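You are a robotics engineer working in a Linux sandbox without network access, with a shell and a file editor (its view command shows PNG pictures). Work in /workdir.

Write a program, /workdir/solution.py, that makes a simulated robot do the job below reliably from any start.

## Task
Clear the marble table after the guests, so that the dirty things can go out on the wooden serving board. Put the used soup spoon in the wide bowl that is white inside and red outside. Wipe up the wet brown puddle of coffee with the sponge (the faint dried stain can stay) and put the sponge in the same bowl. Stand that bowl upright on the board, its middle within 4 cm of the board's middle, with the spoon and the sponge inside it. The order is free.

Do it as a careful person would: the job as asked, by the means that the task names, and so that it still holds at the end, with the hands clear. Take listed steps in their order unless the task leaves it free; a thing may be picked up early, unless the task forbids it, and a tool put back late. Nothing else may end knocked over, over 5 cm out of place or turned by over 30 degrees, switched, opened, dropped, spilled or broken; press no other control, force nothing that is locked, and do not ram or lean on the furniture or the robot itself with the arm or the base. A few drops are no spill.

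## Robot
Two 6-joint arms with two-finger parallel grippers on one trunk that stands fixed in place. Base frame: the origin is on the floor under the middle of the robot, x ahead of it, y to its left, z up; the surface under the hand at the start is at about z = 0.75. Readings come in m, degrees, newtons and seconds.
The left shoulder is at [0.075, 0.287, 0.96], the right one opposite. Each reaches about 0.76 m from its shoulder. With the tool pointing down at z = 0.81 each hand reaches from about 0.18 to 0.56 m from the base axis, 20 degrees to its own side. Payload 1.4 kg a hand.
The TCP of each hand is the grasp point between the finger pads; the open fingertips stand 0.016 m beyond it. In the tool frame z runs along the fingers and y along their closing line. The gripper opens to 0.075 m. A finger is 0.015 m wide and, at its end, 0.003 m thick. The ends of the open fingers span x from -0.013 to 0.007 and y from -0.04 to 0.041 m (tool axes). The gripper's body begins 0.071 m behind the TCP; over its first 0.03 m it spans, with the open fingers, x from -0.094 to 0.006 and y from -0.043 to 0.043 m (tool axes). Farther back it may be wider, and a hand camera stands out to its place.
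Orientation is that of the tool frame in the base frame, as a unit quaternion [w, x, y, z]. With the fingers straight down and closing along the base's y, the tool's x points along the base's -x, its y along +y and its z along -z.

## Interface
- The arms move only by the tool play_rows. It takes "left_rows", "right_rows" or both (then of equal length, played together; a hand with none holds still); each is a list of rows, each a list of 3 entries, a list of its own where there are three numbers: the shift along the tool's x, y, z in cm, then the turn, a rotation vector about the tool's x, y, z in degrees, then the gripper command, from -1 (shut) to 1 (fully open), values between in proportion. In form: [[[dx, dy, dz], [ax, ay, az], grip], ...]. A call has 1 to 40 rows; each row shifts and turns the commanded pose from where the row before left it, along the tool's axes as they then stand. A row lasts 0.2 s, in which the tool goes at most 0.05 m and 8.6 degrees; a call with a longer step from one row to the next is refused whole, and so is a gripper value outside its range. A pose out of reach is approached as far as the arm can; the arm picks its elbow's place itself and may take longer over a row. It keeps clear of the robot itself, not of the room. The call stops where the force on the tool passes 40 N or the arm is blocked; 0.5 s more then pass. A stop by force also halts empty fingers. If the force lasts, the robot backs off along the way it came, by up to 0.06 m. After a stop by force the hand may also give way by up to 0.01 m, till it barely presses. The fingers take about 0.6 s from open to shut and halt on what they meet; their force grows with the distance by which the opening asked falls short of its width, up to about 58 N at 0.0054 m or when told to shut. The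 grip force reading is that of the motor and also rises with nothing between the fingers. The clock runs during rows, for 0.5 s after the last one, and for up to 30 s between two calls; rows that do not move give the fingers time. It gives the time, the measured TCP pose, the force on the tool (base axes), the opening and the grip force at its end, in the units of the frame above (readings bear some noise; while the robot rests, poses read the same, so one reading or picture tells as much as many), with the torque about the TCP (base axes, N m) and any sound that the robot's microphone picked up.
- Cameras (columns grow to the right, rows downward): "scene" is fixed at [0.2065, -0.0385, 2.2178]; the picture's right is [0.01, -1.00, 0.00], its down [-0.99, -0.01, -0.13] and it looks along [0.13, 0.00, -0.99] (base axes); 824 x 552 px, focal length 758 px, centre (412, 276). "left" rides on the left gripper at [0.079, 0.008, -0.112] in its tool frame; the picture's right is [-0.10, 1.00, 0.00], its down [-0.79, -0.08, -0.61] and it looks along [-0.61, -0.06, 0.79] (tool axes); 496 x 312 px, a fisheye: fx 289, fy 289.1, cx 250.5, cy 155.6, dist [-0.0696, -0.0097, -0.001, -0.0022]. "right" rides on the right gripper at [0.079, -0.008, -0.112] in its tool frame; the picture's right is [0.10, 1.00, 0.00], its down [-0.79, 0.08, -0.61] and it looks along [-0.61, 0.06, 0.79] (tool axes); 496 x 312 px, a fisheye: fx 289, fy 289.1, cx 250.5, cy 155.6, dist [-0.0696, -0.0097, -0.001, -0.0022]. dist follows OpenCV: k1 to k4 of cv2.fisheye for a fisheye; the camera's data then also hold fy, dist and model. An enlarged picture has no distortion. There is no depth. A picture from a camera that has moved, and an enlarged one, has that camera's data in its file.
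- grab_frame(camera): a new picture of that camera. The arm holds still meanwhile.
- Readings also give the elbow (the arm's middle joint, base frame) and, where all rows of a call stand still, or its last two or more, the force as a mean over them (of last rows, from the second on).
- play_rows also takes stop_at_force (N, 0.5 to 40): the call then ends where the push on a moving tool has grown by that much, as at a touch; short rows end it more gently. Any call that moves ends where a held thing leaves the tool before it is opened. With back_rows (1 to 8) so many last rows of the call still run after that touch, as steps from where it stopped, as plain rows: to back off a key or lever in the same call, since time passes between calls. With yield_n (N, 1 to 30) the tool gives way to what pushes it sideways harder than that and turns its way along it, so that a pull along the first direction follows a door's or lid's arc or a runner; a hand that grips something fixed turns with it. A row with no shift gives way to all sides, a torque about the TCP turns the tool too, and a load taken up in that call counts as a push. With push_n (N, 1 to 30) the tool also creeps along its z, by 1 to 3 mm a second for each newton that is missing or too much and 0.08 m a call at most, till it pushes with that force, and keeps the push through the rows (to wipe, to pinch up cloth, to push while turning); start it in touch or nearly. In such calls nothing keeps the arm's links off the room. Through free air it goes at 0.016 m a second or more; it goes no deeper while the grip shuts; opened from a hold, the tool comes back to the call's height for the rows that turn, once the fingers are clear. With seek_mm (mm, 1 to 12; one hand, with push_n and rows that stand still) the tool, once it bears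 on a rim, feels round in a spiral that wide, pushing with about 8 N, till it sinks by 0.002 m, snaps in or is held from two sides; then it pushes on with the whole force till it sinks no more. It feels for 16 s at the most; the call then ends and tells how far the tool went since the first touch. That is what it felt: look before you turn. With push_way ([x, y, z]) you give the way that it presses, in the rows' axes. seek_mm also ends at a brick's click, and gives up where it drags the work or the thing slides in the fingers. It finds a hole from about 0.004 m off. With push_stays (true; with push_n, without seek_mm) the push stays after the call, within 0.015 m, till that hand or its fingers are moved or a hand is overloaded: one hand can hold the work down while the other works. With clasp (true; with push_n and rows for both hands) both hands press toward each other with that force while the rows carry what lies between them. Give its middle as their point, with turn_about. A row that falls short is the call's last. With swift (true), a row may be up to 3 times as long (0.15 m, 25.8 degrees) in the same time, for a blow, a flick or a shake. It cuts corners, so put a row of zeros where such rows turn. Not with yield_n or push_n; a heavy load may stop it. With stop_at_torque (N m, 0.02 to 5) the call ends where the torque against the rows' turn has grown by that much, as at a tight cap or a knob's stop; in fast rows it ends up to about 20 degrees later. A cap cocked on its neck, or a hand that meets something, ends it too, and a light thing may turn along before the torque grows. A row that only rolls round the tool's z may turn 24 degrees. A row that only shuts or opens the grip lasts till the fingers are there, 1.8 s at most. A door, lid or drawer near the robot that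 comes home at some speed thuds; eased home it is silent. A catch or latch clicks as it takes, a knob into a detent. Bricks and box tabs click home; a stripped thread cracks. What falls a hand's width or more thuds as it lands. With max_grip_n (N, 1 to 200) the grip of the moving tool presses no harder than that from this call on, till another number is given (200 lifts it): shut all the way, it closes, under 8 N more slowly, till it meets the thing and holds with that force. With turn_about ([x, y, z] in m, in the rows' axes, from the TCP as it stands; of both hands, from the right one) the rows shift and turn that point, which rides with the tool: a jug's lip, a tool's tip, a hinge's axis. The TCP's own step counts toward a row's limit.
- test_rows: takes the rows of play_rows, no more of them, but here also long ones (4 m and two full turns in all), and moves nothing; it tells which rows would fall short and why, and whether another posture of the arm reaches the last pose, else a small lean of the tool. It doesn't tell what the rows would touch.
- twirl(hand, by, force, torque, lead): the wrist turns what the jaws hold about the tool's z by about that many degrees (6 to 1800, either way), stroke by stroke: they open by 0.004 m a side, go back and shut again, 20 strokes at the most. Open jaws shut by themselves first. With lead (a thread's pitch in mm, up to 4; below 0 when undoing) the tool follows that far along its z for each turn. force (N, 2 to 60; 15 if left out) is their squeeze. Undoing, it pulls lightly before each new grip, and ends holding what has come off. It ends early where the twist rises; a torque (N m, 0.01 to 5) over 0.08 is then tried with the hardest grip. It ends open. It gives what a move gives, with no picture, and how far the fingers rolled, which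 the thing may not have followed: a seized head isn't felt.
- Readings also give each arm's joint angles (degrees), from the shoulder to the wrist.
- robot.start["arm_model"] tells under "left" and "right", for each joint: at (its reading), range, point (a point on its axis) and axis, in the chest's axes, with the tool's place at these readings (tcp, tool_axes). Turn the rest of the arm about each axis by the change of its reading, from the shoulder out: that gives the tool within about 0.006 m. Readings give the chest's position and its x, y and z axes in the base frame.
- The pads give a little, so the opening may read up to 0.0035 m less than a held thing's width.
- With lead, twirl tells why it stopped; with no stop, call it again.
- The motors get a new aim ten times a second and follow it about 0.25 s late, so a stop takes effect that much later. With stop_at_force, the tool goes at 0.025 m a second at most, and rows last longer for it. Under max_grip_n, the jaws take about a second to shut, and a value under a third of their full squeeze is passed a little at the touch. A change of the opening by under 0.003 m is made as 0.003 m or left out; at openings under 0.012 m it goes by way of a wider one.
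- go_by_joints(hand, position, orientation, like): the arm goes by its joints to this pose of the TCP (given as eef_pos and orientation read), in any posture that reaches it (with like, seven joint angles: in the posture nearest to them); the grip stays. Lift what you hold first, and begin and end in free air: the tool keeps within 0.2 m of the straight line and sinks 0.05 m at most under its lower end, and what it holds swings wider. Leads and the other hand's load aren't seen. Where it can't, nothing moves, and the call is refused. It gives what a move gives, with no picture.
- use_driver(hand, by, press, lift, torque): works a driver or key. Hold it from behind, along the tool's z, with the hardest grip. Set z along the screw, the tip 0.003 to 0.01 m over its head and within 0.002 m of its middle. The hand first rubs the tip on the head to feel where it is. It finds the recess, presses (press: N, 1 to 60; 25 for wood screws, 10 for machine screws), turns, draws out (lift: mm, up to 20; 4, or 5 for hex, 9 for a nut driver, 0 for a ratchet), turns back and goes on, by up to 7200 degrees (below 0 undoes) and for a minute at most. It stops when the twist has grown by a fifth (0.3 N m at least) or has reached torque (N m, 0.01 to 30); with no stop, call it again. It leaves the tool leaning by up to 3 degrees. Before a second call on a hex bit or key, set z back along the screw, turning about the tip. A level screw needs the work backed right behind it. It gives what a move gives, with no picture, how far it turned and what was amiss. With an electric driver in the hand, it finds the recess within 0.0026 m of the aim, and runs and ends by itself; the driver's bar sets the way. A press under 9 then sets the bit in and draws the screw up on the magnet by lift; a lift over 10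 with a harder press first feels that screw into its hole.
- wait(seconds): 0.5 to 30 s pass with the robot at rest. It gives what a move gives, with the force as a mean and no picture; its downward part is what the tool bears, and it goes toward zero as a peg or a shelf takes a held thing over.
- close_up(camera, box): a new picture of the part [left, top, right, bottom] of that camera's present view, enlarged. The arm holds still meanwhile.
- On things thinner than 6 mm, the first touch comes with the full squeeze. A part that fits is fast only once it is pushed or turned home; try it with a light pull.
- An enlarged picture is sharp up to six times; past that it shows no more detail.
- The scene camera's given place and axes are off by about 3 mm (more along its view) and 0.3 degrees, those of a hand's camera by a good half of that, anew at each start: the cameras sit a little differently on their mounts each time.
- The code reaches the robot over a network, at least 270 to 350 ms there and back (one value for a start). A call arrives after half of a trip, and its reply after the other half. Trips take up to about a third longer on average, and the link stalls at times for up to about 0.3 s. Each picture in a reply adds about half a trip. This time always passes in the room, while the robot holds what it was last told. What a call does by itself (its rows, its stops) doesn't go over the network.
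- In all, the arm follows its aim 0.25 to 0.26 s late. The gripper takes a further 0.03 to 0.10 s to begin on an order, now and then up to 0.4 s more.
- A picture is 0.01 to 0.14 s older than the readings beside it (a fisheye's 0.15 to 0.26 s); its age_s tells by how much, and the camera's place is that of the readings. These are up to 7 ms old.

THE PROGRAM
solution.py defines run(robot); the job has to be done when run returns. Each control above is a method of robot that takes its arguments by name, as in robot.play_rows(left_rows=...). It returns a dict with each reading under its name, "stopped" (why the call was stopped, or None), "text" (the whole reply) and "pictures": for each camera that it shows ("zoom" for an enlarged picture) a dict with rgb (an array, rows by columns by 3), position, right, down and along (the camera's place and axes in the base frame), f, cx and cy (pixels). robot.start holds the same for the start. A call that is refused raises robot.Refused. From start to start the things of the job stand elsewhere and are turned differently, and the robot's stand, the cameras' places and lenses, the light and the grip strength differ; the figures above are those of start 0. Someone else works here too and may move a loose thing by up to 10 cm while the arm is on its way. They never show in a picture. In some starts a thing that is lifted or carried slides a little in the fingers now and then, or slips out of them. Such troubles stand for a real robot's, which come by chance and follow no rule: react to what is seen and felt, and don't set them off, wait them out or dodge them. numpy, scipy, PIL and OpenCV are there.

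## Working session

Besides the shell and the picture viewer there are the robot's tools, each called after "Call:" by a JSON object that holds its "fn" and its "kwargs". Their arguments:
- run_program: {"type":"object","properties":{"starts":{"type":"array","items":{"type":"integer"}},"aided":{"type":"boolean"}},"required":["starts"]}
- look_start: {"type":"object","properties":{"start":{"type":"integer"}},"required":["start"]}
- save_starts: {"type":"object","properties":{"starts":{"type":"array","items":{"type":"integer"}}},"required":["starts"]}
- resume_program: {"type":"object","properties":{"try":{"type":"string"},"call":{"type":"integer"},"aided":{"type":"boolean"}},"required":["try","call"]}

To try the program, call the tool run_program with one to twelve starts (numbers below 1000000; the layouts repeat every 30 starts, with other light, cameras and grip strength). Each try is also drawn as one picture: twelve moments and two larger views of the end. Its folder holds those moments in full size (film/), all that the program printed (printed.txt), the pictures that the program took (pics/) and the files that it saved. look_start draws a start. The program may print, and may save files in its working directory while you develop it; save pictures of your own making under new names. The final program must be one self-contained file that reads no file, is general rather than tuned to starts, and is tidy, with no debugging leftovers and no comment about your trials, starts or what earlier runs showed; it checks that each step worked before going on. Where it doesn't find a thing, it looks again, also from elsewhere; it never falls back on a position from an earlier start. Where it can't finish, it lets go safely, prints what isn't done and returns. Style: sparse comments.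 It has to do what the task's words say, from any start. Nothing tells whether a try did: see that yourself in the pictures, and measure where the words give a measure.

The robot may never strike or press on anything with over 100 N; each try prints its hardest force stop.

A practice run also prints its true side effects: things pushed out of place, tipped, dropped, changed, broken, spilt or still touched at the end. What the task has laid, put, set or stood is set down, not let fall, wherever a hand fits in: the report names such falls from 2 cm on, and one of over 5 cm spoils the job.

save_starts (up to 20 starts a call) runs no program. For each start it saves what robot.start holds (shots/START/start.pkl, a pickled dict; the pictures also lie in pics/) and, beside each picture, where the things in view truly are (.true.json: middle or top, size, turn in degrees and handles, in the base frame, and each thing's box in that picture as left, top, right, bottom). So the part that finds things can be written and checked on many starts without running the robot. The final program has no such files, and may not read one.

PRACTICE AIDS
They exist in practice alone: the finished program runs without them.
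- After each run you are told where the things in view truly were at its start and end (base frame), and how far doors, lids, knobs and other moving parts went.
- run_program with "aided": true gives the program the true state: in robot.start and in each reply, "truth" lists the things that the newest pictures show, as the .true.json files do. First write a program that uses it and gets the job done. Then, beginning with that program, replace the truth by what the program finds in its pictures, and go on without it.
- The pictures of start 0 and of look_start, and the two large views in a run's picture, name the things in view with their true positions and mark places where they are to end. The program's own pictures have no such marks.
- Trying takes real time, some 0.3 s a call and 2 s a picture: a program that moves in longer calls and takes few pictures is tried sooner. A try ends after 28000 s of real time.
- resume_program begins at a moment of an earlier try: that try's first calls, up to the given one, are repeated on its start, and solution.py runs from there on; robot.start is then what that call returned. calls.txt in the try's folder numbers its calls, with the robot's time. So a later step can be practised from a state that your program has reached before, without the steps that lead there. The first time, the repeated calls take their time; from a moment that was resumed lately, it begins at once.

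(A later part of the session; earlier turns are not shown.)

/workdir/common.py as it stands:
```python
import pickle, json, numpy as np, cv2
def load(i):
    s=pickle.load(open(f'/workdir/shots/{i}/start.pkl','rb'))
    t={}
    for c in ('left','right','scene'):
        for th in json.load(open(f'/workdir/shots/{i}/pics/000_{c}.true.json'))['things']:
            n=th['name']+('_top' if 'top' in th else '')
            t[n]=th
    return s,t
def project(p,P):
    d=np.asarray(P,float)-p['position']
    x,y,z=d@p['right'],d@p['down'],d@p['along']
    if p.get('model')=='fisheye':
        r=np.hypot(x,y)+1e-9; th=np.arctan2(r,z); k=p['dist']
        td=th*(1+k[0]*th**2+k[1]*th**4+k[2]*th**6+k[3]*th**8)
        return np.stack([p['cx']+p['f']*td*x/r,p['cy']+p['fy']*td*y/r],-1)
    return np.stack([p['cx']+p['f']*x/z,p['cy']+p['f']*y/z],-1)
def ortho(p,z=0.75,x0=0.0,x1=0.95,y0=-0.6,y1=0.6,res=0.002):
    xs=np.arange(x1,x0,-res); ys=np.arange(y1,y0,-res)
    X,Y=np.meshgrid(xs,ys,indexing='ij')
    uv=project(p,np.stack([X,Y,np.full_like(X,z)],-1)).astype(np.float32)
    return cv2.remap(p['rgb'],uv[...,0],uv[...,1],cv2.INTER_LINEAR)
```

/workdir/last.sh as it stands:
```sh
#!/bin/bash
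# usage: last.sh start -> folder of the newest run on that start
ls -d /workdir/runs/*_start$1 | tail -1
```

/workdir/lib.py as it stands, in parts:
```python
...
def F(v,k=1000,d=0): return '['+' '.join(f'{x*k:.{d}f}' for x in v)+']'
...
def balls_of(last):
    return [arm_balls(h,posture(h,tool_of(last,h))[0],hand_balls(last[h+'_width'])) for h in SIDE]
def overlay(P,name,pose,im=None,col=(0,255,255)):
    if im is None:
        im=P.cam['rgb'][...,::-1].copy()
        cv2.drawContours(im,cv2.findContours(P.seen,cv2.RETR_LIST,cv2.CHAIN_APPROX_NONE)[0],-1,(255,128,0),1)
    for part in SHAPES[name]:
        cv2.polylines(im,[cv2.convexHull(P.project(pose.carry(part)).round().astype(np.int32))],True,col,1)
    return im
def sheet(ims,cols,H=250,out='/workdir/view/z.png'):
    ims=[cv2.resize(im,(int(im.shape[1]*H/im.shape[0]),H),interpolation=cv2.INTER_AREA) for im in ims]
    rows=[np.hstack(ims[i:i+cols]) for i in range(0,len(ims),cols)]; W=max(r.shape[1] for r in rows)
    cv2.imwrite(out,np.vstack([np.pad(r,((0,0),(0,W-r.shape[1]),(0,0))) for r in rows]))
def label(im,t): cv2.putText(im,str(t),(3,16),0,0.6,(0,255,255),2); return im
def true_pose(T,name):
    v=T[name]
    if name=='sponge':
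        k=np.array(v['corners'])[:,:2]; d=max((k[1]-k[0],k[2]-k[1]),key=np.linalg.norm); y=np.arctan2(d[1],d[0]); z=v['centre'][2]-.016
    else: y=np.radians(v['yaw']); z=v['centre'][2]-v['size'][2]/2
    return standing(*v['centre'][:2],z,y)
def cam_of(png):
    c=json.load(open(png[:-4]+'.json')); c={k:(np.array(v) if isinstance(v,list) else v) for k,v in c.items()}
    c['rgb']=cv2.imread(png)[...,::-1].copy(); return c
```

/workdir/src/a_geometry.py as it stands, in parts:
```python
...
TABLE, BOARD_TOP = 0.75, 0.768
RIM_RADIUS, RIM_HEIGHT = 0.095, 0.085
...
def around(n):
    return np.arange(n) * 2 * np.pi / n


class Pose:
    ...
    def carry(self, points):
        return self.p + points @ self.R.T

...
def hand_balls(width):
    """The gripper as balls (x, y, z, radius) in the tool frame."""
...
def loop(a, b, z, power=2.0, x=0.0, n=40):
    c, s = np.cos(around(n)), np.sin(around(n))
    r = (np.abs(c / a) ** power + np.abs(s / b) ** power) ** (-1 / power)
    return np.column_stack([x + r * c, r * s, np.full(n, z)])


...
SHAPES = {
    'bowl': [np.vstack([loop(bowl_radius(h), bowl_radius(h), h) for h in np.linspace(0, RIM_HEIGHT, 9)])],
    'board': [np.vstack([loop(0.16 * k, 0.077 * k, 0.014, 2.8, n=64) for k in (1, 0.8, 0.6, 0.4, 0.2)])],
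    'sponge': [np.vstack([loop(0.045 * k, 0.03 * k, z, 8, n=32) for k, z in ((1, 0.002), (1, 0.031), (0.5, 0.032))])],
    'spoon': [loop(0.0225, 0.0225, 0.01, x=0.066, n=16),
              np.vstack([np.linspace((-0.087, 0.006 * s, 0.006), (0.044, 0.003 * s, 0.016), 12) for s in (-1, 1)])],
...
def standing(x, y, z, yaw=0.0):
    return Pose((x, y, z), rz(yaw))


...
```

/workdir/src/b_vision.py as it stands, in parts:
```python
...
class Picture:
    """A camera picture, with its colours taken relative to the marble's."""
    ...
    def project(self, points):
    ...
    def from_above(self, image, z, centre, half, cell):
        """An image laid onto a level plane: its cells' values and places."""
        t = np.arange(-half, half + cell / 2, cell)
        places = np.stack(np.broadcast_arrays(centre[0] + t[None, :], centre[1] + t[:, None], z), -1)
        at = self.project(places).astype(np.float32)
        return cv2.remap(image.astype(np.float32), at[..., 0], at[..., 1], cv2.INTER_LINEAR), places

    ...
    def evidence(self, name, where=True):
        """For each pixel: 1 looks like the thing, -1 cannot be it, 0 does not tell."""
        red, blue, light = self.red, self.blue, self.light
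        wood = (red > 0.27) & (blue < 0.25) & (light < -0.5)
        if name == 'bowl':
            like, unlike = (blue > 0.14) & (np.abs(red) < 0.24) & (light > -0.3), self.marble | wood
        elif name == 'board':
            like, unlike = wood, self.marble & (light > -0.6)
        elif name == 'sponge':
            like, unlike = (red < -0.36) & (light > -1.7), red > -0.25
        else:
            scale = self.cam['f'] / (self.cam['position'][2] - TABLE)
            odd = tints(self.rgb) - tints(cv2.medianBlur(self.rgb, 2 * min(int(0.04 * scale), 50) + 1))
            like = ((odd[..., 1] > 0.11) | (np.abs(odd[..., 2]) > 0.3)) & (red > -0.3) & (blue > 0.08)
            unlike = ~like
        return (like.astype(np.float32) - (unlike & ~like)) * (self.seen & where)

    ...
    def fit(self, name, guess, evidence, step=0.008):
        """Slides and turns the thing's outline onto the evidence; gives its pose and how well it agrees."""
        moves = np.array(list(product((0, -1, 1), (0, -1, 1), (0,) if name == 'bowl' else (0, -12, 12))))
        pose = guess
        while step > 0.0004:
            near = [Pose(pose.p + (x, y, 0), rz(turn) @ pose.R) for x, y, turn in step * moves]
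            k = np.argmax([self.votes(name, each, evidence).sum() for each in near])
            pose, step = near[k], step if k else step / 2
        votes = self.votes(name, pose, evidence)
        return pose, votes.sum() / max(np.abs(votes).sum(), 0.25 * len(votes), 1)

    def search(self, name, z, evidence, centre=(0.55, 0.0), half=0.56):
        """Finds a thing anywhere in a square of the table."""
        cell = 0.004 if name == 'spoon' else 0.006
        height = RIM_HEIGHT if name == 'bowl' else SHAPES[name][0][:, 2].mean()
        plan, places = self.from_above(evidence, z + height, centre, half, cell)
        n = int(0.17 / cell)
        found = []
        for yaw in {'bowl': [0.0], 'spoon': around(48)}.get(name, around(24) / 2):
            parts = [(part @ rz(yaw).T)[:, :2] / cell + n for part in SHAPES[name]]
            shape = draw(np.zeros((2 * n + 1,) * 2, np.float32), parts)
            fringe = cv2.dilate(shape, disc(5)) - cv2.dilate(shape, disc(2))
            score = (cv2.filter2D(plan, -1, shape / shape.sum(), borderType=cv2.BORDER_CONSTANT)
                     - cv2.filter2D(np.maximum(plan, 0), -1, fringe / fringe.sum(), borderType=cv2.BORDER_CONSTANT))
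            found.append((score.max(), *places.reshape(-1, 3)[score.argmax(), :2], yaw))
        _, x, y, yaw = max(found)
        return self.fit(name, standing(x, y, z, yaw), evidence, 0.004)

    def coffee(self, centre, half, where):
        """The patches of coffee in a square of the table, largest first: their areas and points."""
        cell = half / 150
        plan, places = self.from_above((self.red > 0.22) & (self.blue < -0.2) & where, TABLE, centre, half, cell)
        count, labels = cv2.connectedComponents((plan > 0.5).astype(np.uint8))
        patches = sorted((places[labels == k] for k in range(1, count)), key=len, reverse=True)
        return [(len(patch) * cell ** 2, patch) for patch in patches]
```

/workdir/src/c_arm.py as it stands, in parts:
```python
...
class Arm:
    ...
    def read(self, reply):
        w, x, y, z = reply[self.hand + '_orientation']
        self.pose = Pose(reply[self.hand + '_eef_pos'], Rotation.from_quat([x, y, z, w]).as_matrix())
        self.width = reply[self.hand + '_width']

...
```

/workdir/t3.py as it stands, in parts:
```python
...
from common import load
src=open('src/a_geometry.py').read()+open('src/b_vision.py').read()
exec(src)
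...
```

```bash
cd /workdir && d=$(./last.sh 19); grep -v -e ' pic zoom' -e '<park' $d/printed.txt | sed 's/ dq\[[^]]*\]//' | cut -c1-190 | head -95
```

```text
#3 pic scene g spoon[0.318,0.05,0.759]t0y51 bowl[0.584,0.066,0.792]t0y99 sponge[0.558,0.312,0.766]top0.782 board[0.389,-0.171,0.759]t0y178
== survey {'board': ('[380 -182 750]', -1), 'bowl': ('[581 56 750]', 0), 'sponge': ('[556 302 750]', 147), 'spoon': ('[315 38 750]', 53)} inside set() coffee 6085
-- plan_bowl ease 0.96 left 0.1s
#6 15s l travel<move_bowl p[463 136 895] err[0 2 2] rot[-0.1 0.3 0.8] F[-2 1 1] w45.9 g0 
#7 16s l line<move_bowl p[476 127 870] err[-3 3 -0] rot[0.0 0.6 0.7] F[-4 3 2] w45.9 g0 
#8 pic scene move_bowl spoon[0.318,0.05,0.759]t0y51 bowl[0.584,0.066,0.792]t0y99 sponge[0.558,0.312,0.766]top0.782 board[0.389,-0.171,0.759]t0y178
   fit bowl [581 57 750] yaw 0 shift [0 1 0] sure 0.95
#9 19s l line<move_bowl p[520 100 807] err[-1 0 0] rot[0.1 -0.2 -0.1] F[-3 2 2] w45.9 g0 
#10 pic scene move_bowl spoon[0.318,0.05,0.759]t0y51 bowl[0.584,0.066,0.792]t0y99 sponge[0.558,0.312,0.766]top0.782 board[0.389,-0.171,0.759]t0y178
   fit bowl [580 57 750] yaw 0 shift [-1 0 0] sure 0.96
#11 21s l jaws<close_on p[520 99 807] err[-1 -1 0] rot[-0.1 -0.0 -0.6] F[-3 1 2] w10.6 g52 
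#12 23s l bear<move_bowl p[522 98 810] err[1 -2 3] rot[-0.3 -0.6 -0.7] F[-6 4 -4] w10.6 g52 
#13 25s l line<move_bowl p[520 99 842] err[-1 -2 -10] rot[0.1 0.3 -0.9] F[1 1 -8] w10.6 g52 
#14 27s l line<move_bowl p[500 70 855] err[4 -1 2] rot[0.0 -0.1 -0.1] F[9 -4 -7] w10.6 g52 
#15 28s l line<move_bowl p[474 40 854] err[3 -1 1] rot[0.0 -0.2 0.0] F[6 -3 -8] w10.6 g52 
#16 30s l line<move_bowl p[448 9 855] err[2 -2 2] rot[0.0 -0.0 0.1] F[2 -0 -5] w10.6 g53 
#17 31s l line<move_bowl p[423 -21 855] err[1 -1 3] rot[-0.1 -0.0 0.1] F[3 -2 -8] w10.6 g52 
#18 33s l line<move_bowl p[401 -50 860] err[3 1 7] rot[-0.5 -0.5 0.3] F[-2 4 -8] w10.6 g52 
#19 35s l line<move_bowl p[376 -84 864] err[2 -1 11] rot[-1.2 -0.8 0.1] F[-3 7 -5] w10.6 g52 
#20 36s l line<move_bowl p[353 -115 864] err[3 -1 11] rot[-1.0 -0.9 0.3] F[-2 5 -4] w10.6 g52 
#21 pic scene step spoon[0.318,0.05,0.759]t0y51 bowl[0.387,-0.19,0.853]t14y59 sponge[0.558,0.312,0.766]top0.782 board[0.389,-0.171,0.759]t0y178
#22 38s l line<move_bowl p[352 -115 836] err[2 -1 6] rot[-0.6 -0.4 0.2] F[-0 -1 -3] w10.6 g51 
#23 40s l move_bowl<step p[350 -112 827] err[-0 2 2] rot[0.2 0.2 -0.0] F[-0 1 2] w10.6 g52 
#24 42s l jaws<let_go p[350 -113 827] err[0 1 3] rot[0.2 0.1 0.0] F[-0 1 2] w45.5 g0 
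#25 44s l line<move_bowl p[322 -63 901] err[3 -3 -2] rot[-0.2 -0.1 0.0] F[3 -3 -2] w45.5 g0 
#27 pic scene g spoon[0.318,0.05,0.759]t0y51 bowl[0.394,-0.184,0.81]t0y63 sponge[0.558,0.312,0.766]top0.782 board[0.389,-0.171,0.759]t0y178
   fit bowl [391 -193 768] yaw 0 shift [5 1 0] sure 0.96
== survey {'board': ('[378 -184 750]', 0), 'bowl': ('[391 -193 768]', 0), 'sponge': ('[556 302 750]', 146), 'spoon': ('[315 37 750]', 53)} inside set() coffee 6073
-- plan_spoon ease 0.80 right 0.1s
#30 58s r travel<put_spoon p[303 21 840] err[1 -0 3] rot[0.3 0.2 -0.4] F[-6 -7 0] w50.2 g0 
#31 60s r line<put_spoon p[305 24 807] err[2 3 5] rot[0.7 -0.2 -0.2] F[1 1 1] w50.2 g0 
#32 pic right put_spoon spoon[0.318,0.05,0.759]t0y51 bowl[0.394,-0.184,0.81]t0y63 sponge[0.558,0.312,0.766]top0.782 board[0.389,-0.171,0.759]t0y178
   fit spoon [311 67 750] yaw 51 shift [-4 30 0] sure 0.70
SETBACK the spoon is not where it was
#33 61s r jaws<run p[303 22 802] err[1 0 -0] rot[-0.1 -0.1 -0.3] F[0 0 2] w50.2 g0 
#34 63s r line<run p[300 16 858] err[-2 -5 -14] rot[-1.6 1.1 -0.1] F[0 -0 -3] w50.2 g0 
#36 pic scene g spoon[0.318,0.05,0.759]t0y51 bowl[0.394,-0.184,0.81]t0y63 sponge[0.558,0.312,0.766]top0.782 board[0.389,-0.171,0.759]t0y178
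   fit bowl [391 -193 768] yaw 0 shift [5 1 0] sure 0.96
== survey {'board': ('[380 -183 750]', 0), 'bowl': ('[391 -193 768]', 0), 'sponge': ('[556 302 750]', 146), 'spoon': ('[315 37 750]', 53)} inside set() coffee 6079
-- plan_spoon ease 0.80 right 0.1s
#39 74s r travel<put_spoon p[301 21 842] err[-1 0 5] rot[0.4 0.3 -0.4] F[-6 -8 -1] w50.2 g0 
#40 75s r line<put_spoon p[304 25 809] err[2 4 7] rot[0.8 -0.1 -0.5] F[-0 0 1] w50.2 g0 
#41 pic right put_spoon spoon[0.318,0.05,0.759]t0y51 bowl[0.394,-0.184,0.81]t0y63 sponge[0.558,0.312,0.766]top0.782 board[0.389,-0.171,0.759]t0y178
   fit spoon [314 70 750] yaw 51 shift [-1 33 0] sure 0.75
SETBACK the spoon is not where it was
#42 77s r jaws<run p[301 20 800] err[-2 -1 -2] rot[-0.1 0.1 0.1] F[2 4 0] w50.2 g0 
#43 78s r line<run p[301 16 857] err[-2 -5 -15] rot[-1.4 1.1 0.1] F[2 3 -2] w50.2 g0 
#45 pic scene g spoon[0.318,0.05,0.759]t0y51 bowl[0.394,-0.184,0.81]t0y63 sponge[0.558,0.312,0.766]top0.782 board[0.389,-0.171,0.759]t0y178
   fit bowl [391 -193 768] yaw 0 shift [5 1 0] sure 0.96
== survey {'board': ('[380 -182 750]', -1), 'bowl': ('[391 -193 768]', 0), 'sponge': ('[556 302 750]', 147), 'spoon': ('[314 38 750]', 53)} inside set() coffee 6072
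-- plan_spoon ease 0.80 right 0.1s
#48 89s r travel<put_spoon p[304 20 840] err[1 -1 3] rot[0.4 0.1 -0.5] F[-1 -2 0] w50.2 g0 
#49 90s r line<put_spoon p[304 23 808] err[2 2 6] rot[0.8 -0.3 -0.4] F[-0 1 2] w50.2 g0 
#50 pic right put_spoon spoon[0.318,0.05,0.759]t0y51 bowl[0.394,-0.184,0.81]t0y63 sponge[0.558,0.312,0.766]top0.782 board[0.389,-0.171,0.759]t0y178
   fit spoon [312 70 750] yaw 52 shift [-3 32 0] sure 0.73
SETBACK the spoon is not where it was
#51 92s r jaws<run p[303 21 802] err[1 -0 -0] rot[0.1 0.1 -0.2] F[3 3 1] w50.2 g0 
#52 94s r line<run p[299 18 859] err[-3 -4 -13] rot[-1.5 1.0 -0.1] F[-1 -3 -3] w50.2 g0 
#54 pic scene g spoon[0.318,0.05,0.759]t0y51 bowl[0.394,-0.184,0.81]t0y63 sponge[0.558,0.312,0.766]top0.782 board[0.389,-0.171,0.759]t0y178
   fit bowl [391 -193 768] yaw 0 shift [5 1 0] sure 0.96
== survey {'board': ('[380 -183 750]', 0), 'bowl': ('[391 -193 768]', 0), 'sponge': ('[555 301 750]', 148), 'spoon': ('[315 38 750]', 53)} inside set() coffee 6078
-- plan_spoon ease 0.80 right 0.1s
#57 104s r travel<put_spoon p[302 21 840] err[-1 -0 3] rot[0.2 0.1 -0.1] F[-2 -5 0] w50.2 g0 
#58 106s r line<put_spoon p[304 25 808] err[1 3 6] rot[0.9 -0.3 -0.1] F[-0 0 3] w50.2 g0 
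#59 pic right put_spoon spoon[0.318,0.05,0.759]t0y51 bowl[0.394,-0.184,0.81]t0y63 sponge[0.558,0.312,0.766]top0.782 board[0.389,-0.171,0.759]t0y178
   fit spoon [313 68 750] yaw 51 shift [-2 30 0] sure 0.75
SETBACK the spoon is not where it was
#60 107s r jaws<run p[302 21 802] err[-0 -0 -0] rot[0.1 -0.1 0.1] F[1 2 1] w50.2 g0 
#61 109s r line<run p[300 17 858] err[-3 -5 -14] rot[-1.7 1.1 0.3] F[0 0 -3] w50.2 g0 
#63 pic scene g spoon[0.318,0.05,0.759]t0y51 bowl[0.394,-0.184,0.81]t0y63 sponge[0.558,0.312,0.766]top0.782 board[0.389,-0.171,0.759]t0y178
   fit bowl [391 -192 768] yaw 0 shift [5 2 0] sure 0.96
== survey {'board': ('[380 -183 750]', 0), 'bowl': ('[391 -192 768]', 0), 'sponge': ('[556 302 750]', 148), 'spoon': ('[315 37 750]', 53)} inside set() coffee 6076
-- plan_spoon ease 0.80 right 0.1s
#66 120s r travel<put_spoon p[302 18 841] err[-1 -3 4] rot[0.2 0.1 -0.1] F[-5 -6 2] w50.2 g0 
#67 121s r line<put_spoon p[304 22 808] err[1 1 6] rot[0.7 -0.3 -0.0] F[-2 -3 2] w50.2 g0 
#68 pic right put_spoon spoon[0.318,0.05,0.759]t0y51 bowl[0.394,-0.184,0.81]t0y63 sponge[0.558,0.312,0.766]top0.782 board[0.389,-0.171,0.759]t0y178
   fit spoon [312 69 750] yaw 52 shift [-3 32 0] sure 0.71
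SETBACK the spoon is not where it was
#69 122s r jaws<run p[302 19 800] err[-0 -2 -2] rot[-0.2 0.4 -0.1] F[-2 -3 0] w50.2 g0 
#70 124s r line<run p[300 17 858] err[-2 -4 -14] rot[-1.4 1.3 -0.1] F[2 2 -3] w50.2 g0 
#72 pic scene g spoon[0.318,0.05,0.759]t0y51 bowl[0.394,-0.184,0.81]t0y63 sponge[0.558,0.312,0.766]top0.782 board[0.389,-0.171,0.759]t0y178
   fit bowl [391 -193 768] yaw 0 shift [5 1 0] sure 0.96
== survey {'board': ('[380 -183 750]', 0), 'bowl': ('[391 -193 768]', 0), 'sponge': ('[555 301 750]', 148), 'spoon': ('[315 37 750]', 53)} inside set() coffee 6085
-- plan_spoon ease 0.80 right 0.1s
#75 135s r travel<put_spoon p[303 18 840] err[0 -3 4] rot[0.2 0.2 -0.5] F[-6 -7 -1] w50.2 g0 
#76 136s r line<put_spoon p[306 24 808] err[3 2 6] rot[0.8 -0.3 -0.4] F[-0 -1 2] w50.2 g0 
#77 pic right put_spoon spoon[0.318,0.05,0.759]t0y51 bowl[0.394,-0.184,0.81]t0y63 sponge[0.558,0.312,0.766]top0.782 board[0.389,-0.171,0.759]t0y178
   fit spoon [315 71 750] yaw 51 shift [0 34 0] sure 0.75
SETBACK the spoon is not where it was
#78 138s r jaws<run p[303 21 802] err[0 -0 0] rot[0.3 0.2 -0.2] F[3 1 2] w50.2 g0 
#79 140s r line<run p[300 17 858] err[-2 -4 -14] rot[-1.3 1.1 -0.1] F[-0 -1 -2] w50.2 g0 
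#81 pic scene g spoon[0.318,0.05,0.759]t0y51 bowl[0.394,-0.184,0.81]t0y63 sponge[0.558,0.312,0.766]top0.782 board[0.389,-0.171,0.759]t0y178
   fit bowl [391 -193 768] yaw 0 shift [5 1 0] sure 0.96
== survey {'board': ('[378 -184 750]', 0), 'bowl': ('[391 -193 768]', 0), 'sponge': ('[555 300 750]', 147), 'spoon': ('[315 37 750]', 53)} inside set() coffee 6082
-- plan_spoon ease 0.80 right 0.1s
```

```bash
cd /workdir && cat > t6.py <<'E'
from lib import *
# usage: t6.py run name n...  overlays truth (magenta) and fit (yellow) on the frames
fr=pickle.load(open(sys.argv[1]+'/frames.pkl','rb')); name=sys.argv[2]; ims=[]
for f in fr:
    if str(f['n']) in sys.argv[3:]:
        P=Picture(f['cam'],balls_of(f['last'])); ev=P.evidence(name)
        g=Pose(*f['things'][name]); pose,q=P.fit(name,g,ev)
        im=overlay(P,name,pose)
        if name in f['truth']: overlay(P,name,true_pose(f['truth'],name),im,(255,0,255))
        ims+=[label(im,f"{f['n']} {q:.2f}"),np.repeat((ev*127+127).astype(np.uint8)[...,None],3,2)]
sheet(ims,4 if len(ims)>2 else 2,312)
E
python3 t6.py $(./last.sh 19) spoon 32
```

```text
(no output)
```

View /workdir/view/z.png

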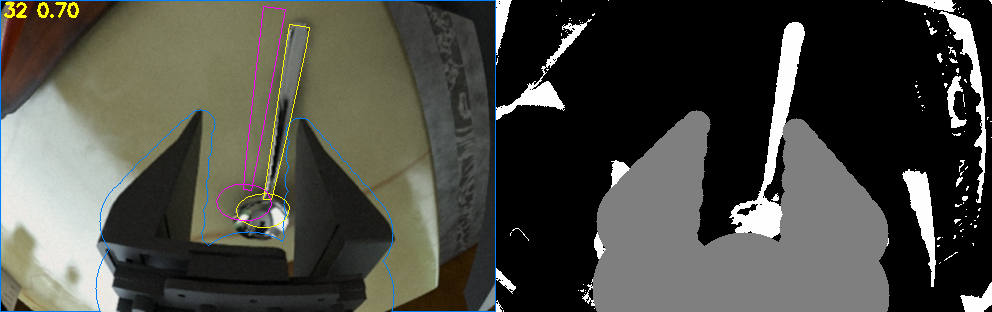

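```bash
cd /workdir && python3 - <<'E'
s=open('src/b_vision.py').read()
s=s.replace("""        if name == 'bowl':
            like, unlike = (blue > 0.14) & (np.abs(red) < 0.24) & (light > -0.3), self.marble | wood
        elif name == 'board':
            like, unlike = wood, self.marble & (light > -0.6)
""","""        if name == 'board':
            like, unlike = (red > 0.27) & (blue < 0.25) & (light < -0.5), self.marble & (light > -0.6)
""").replace("""        wood = (red > 0.27) & (blue < 0.25) & (light < -0.5)
""","")
s=s.replace("(0,) if name == 'bowl' else (0, -12, 12)","(0, -12, 12)")
s=s.replace("""        height = RIM_HEIGHT if name == 'bowl' else SHAPES[name][0][:, 2].mean()
        plan, places = self.from_above(evidence, z + height, centre, half, cell)""","""        plan, places = self.from_above(evidence, z + SHAPES[name][0][:, 2].mean(), centre, half, cell)""")
s=s.replace("{'bowl': [0.0], 'spoon': around(48)}.get(name, around(24) / 2)","around(48) if name == 'spoon' else around(24) / 2")
s=s.replace("    def coffee(",'''    def bowl(self, heights, centre=(0.55, 0.0), half=0.56):
        """Finds the bowl by the edge of its white inside; gives its pose and the share of that edge seen."""
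        white = np.clip((self.blue - 0.17) / 0.07, -1, 1) * (np.abs(self.red) < 0.2) * (self.light > -0.35)
        white = np.where(white > 0, white, -1) * self.seen
        cell = 0.002
        radius = np.hypot(*np.mgrid[-55:56, -55:56]) * cell - (RIM_RADIUS - 0.0015)
        ring = (-np.sign(radius) * np.clip(1 - np.abs(radius) / 0.012, 0, 1)).astype(np.float32)
        ring = np.where(ring > 0, ring / ring[ring > 0].sum(), -ring / ring[ring < 0].sum()) / 2
        found = []
        for z in heights:
            plan, places = self.from_above(white, z + RIM_HEIGHT, centre, half + 0.11, cell)
            score = cv2.matchTemplate(plan, ring, cv2.TM_CCORR)
            found.append((score.max(), *places[55:-55, 55:-55].reshape(-1, 3)[score.argmax(), :2], z))
        share, x, y, z = max(found)
        return standing(x, y, z), share

    def coffee(''')
open('src/b_vision.py','w').write(s)
E
cat > t5.py <<'E'
from lib import *
import re
camtool=np.array([0.079,-0.008,-0.112]); A=np.array([[0.10,1.00,0.00],[-0.79,0.08,-0.61],[-0.61,0.06,0.79]])
ims=[]
for f,w,ctr in [('010_start7/pics/010',.04,(.553,.024)),('005_start0/pics/006',.045,(.596,-.012)),('005_start0/pics/008',.045,(.596,-.012)),('011_start7/pics/012',.05,(.575,-.023)),('011_start7/pics/038',.05,(.572,-.003)),('011_start7/pics/063',.05,(.591,-.001)),('011_start14/pics/012',.05,(.603,-.106)),('007_start16/pics/000',.075,(.56,.03))]:
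    c=cam_of(f'runs/{f}_right.png'); U,_,Vt=np.linalg.svd(np.array([c['right'],c['down'],c['along']]).T@A); R=U@Vt; tool=Pose(c['position']-R@camtool,R)
    hb=hand_balls(w); P=Picture(c,[(tool.carry(hb[:,:3]),hb[:,3])])
    t=time.time(); p0,q0=P.bowl([TABLE],ctr,0.12); pose,q=P.bowl(TABLE+np.arange(-.016,.017,.004),ctr,0.12)
    print(f,F(p0.p-(*ctr,TABLE)),f'{q0:.2f}',F(pose.p-(*ctr,TABLE)),f'q {q:.2f} {time.time()-t:.1f}s')
    im=overlay(P,'bowl',pose); cv2.polylines(im,[P.project(p0.carry(loop(.0935,.0935,.085))).round().astype(np.int32)],True,(255,0,255)); ims.append(im)
sheet(ims,3,312)
from common import load
E=[]
for i in list(range(20))+list(range(30,50))+list(range(60,80)):
    s,t=load(i); P=Picture(s['pictures']['scene'],balls_of(s)); t0=time.time(); p,q=P.bowl([TABLE]); E.append([*((p.p-t['noodle bowl']['centre'])[:2]*1000),q,time.time()-t0])
E=np.array(E); print(E.min(0),E.max(0),E.std(0))
E
python3 t5.py
```

```text
010_start7/pics/010 [-2 20 0] 0.35 [0 24 -4] q 0.39 0.0s
005_start0/pics/006 [0 -14 0] 0.25 [2 -2 -16] q 0.47 0.0s
005_start0/pics/008 [6 -16 0] 0.20 [4 6 -16] q 0.40 0.0s
011_start7/pics/012 [-6 16 0] 0.28 [-6 16 0] q 0.28 0.0s
011_start7/pics/038 [0 20 0] 0.31 [0 20 0] q 0.31 0.0s
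011_start7/pics/063 [4 20 0] 0.27 [22 26 -4] q 0.29 0.0s
011_start14/pics/012 [4 28 0] 0.18 [-6 8 16] q 0.23 0.0s
007_start16/pics/000 [0 -120 0] 0.17 [16 -120 -16] q 0.18 0.0s
[ -7.         -11.           0.78884745   0.01673841] [11.          8.          0.89739925  0.03534269] [4.25231963e+00 3.68521822e+00 2.54266117e-02 2.86344534e-03]
```

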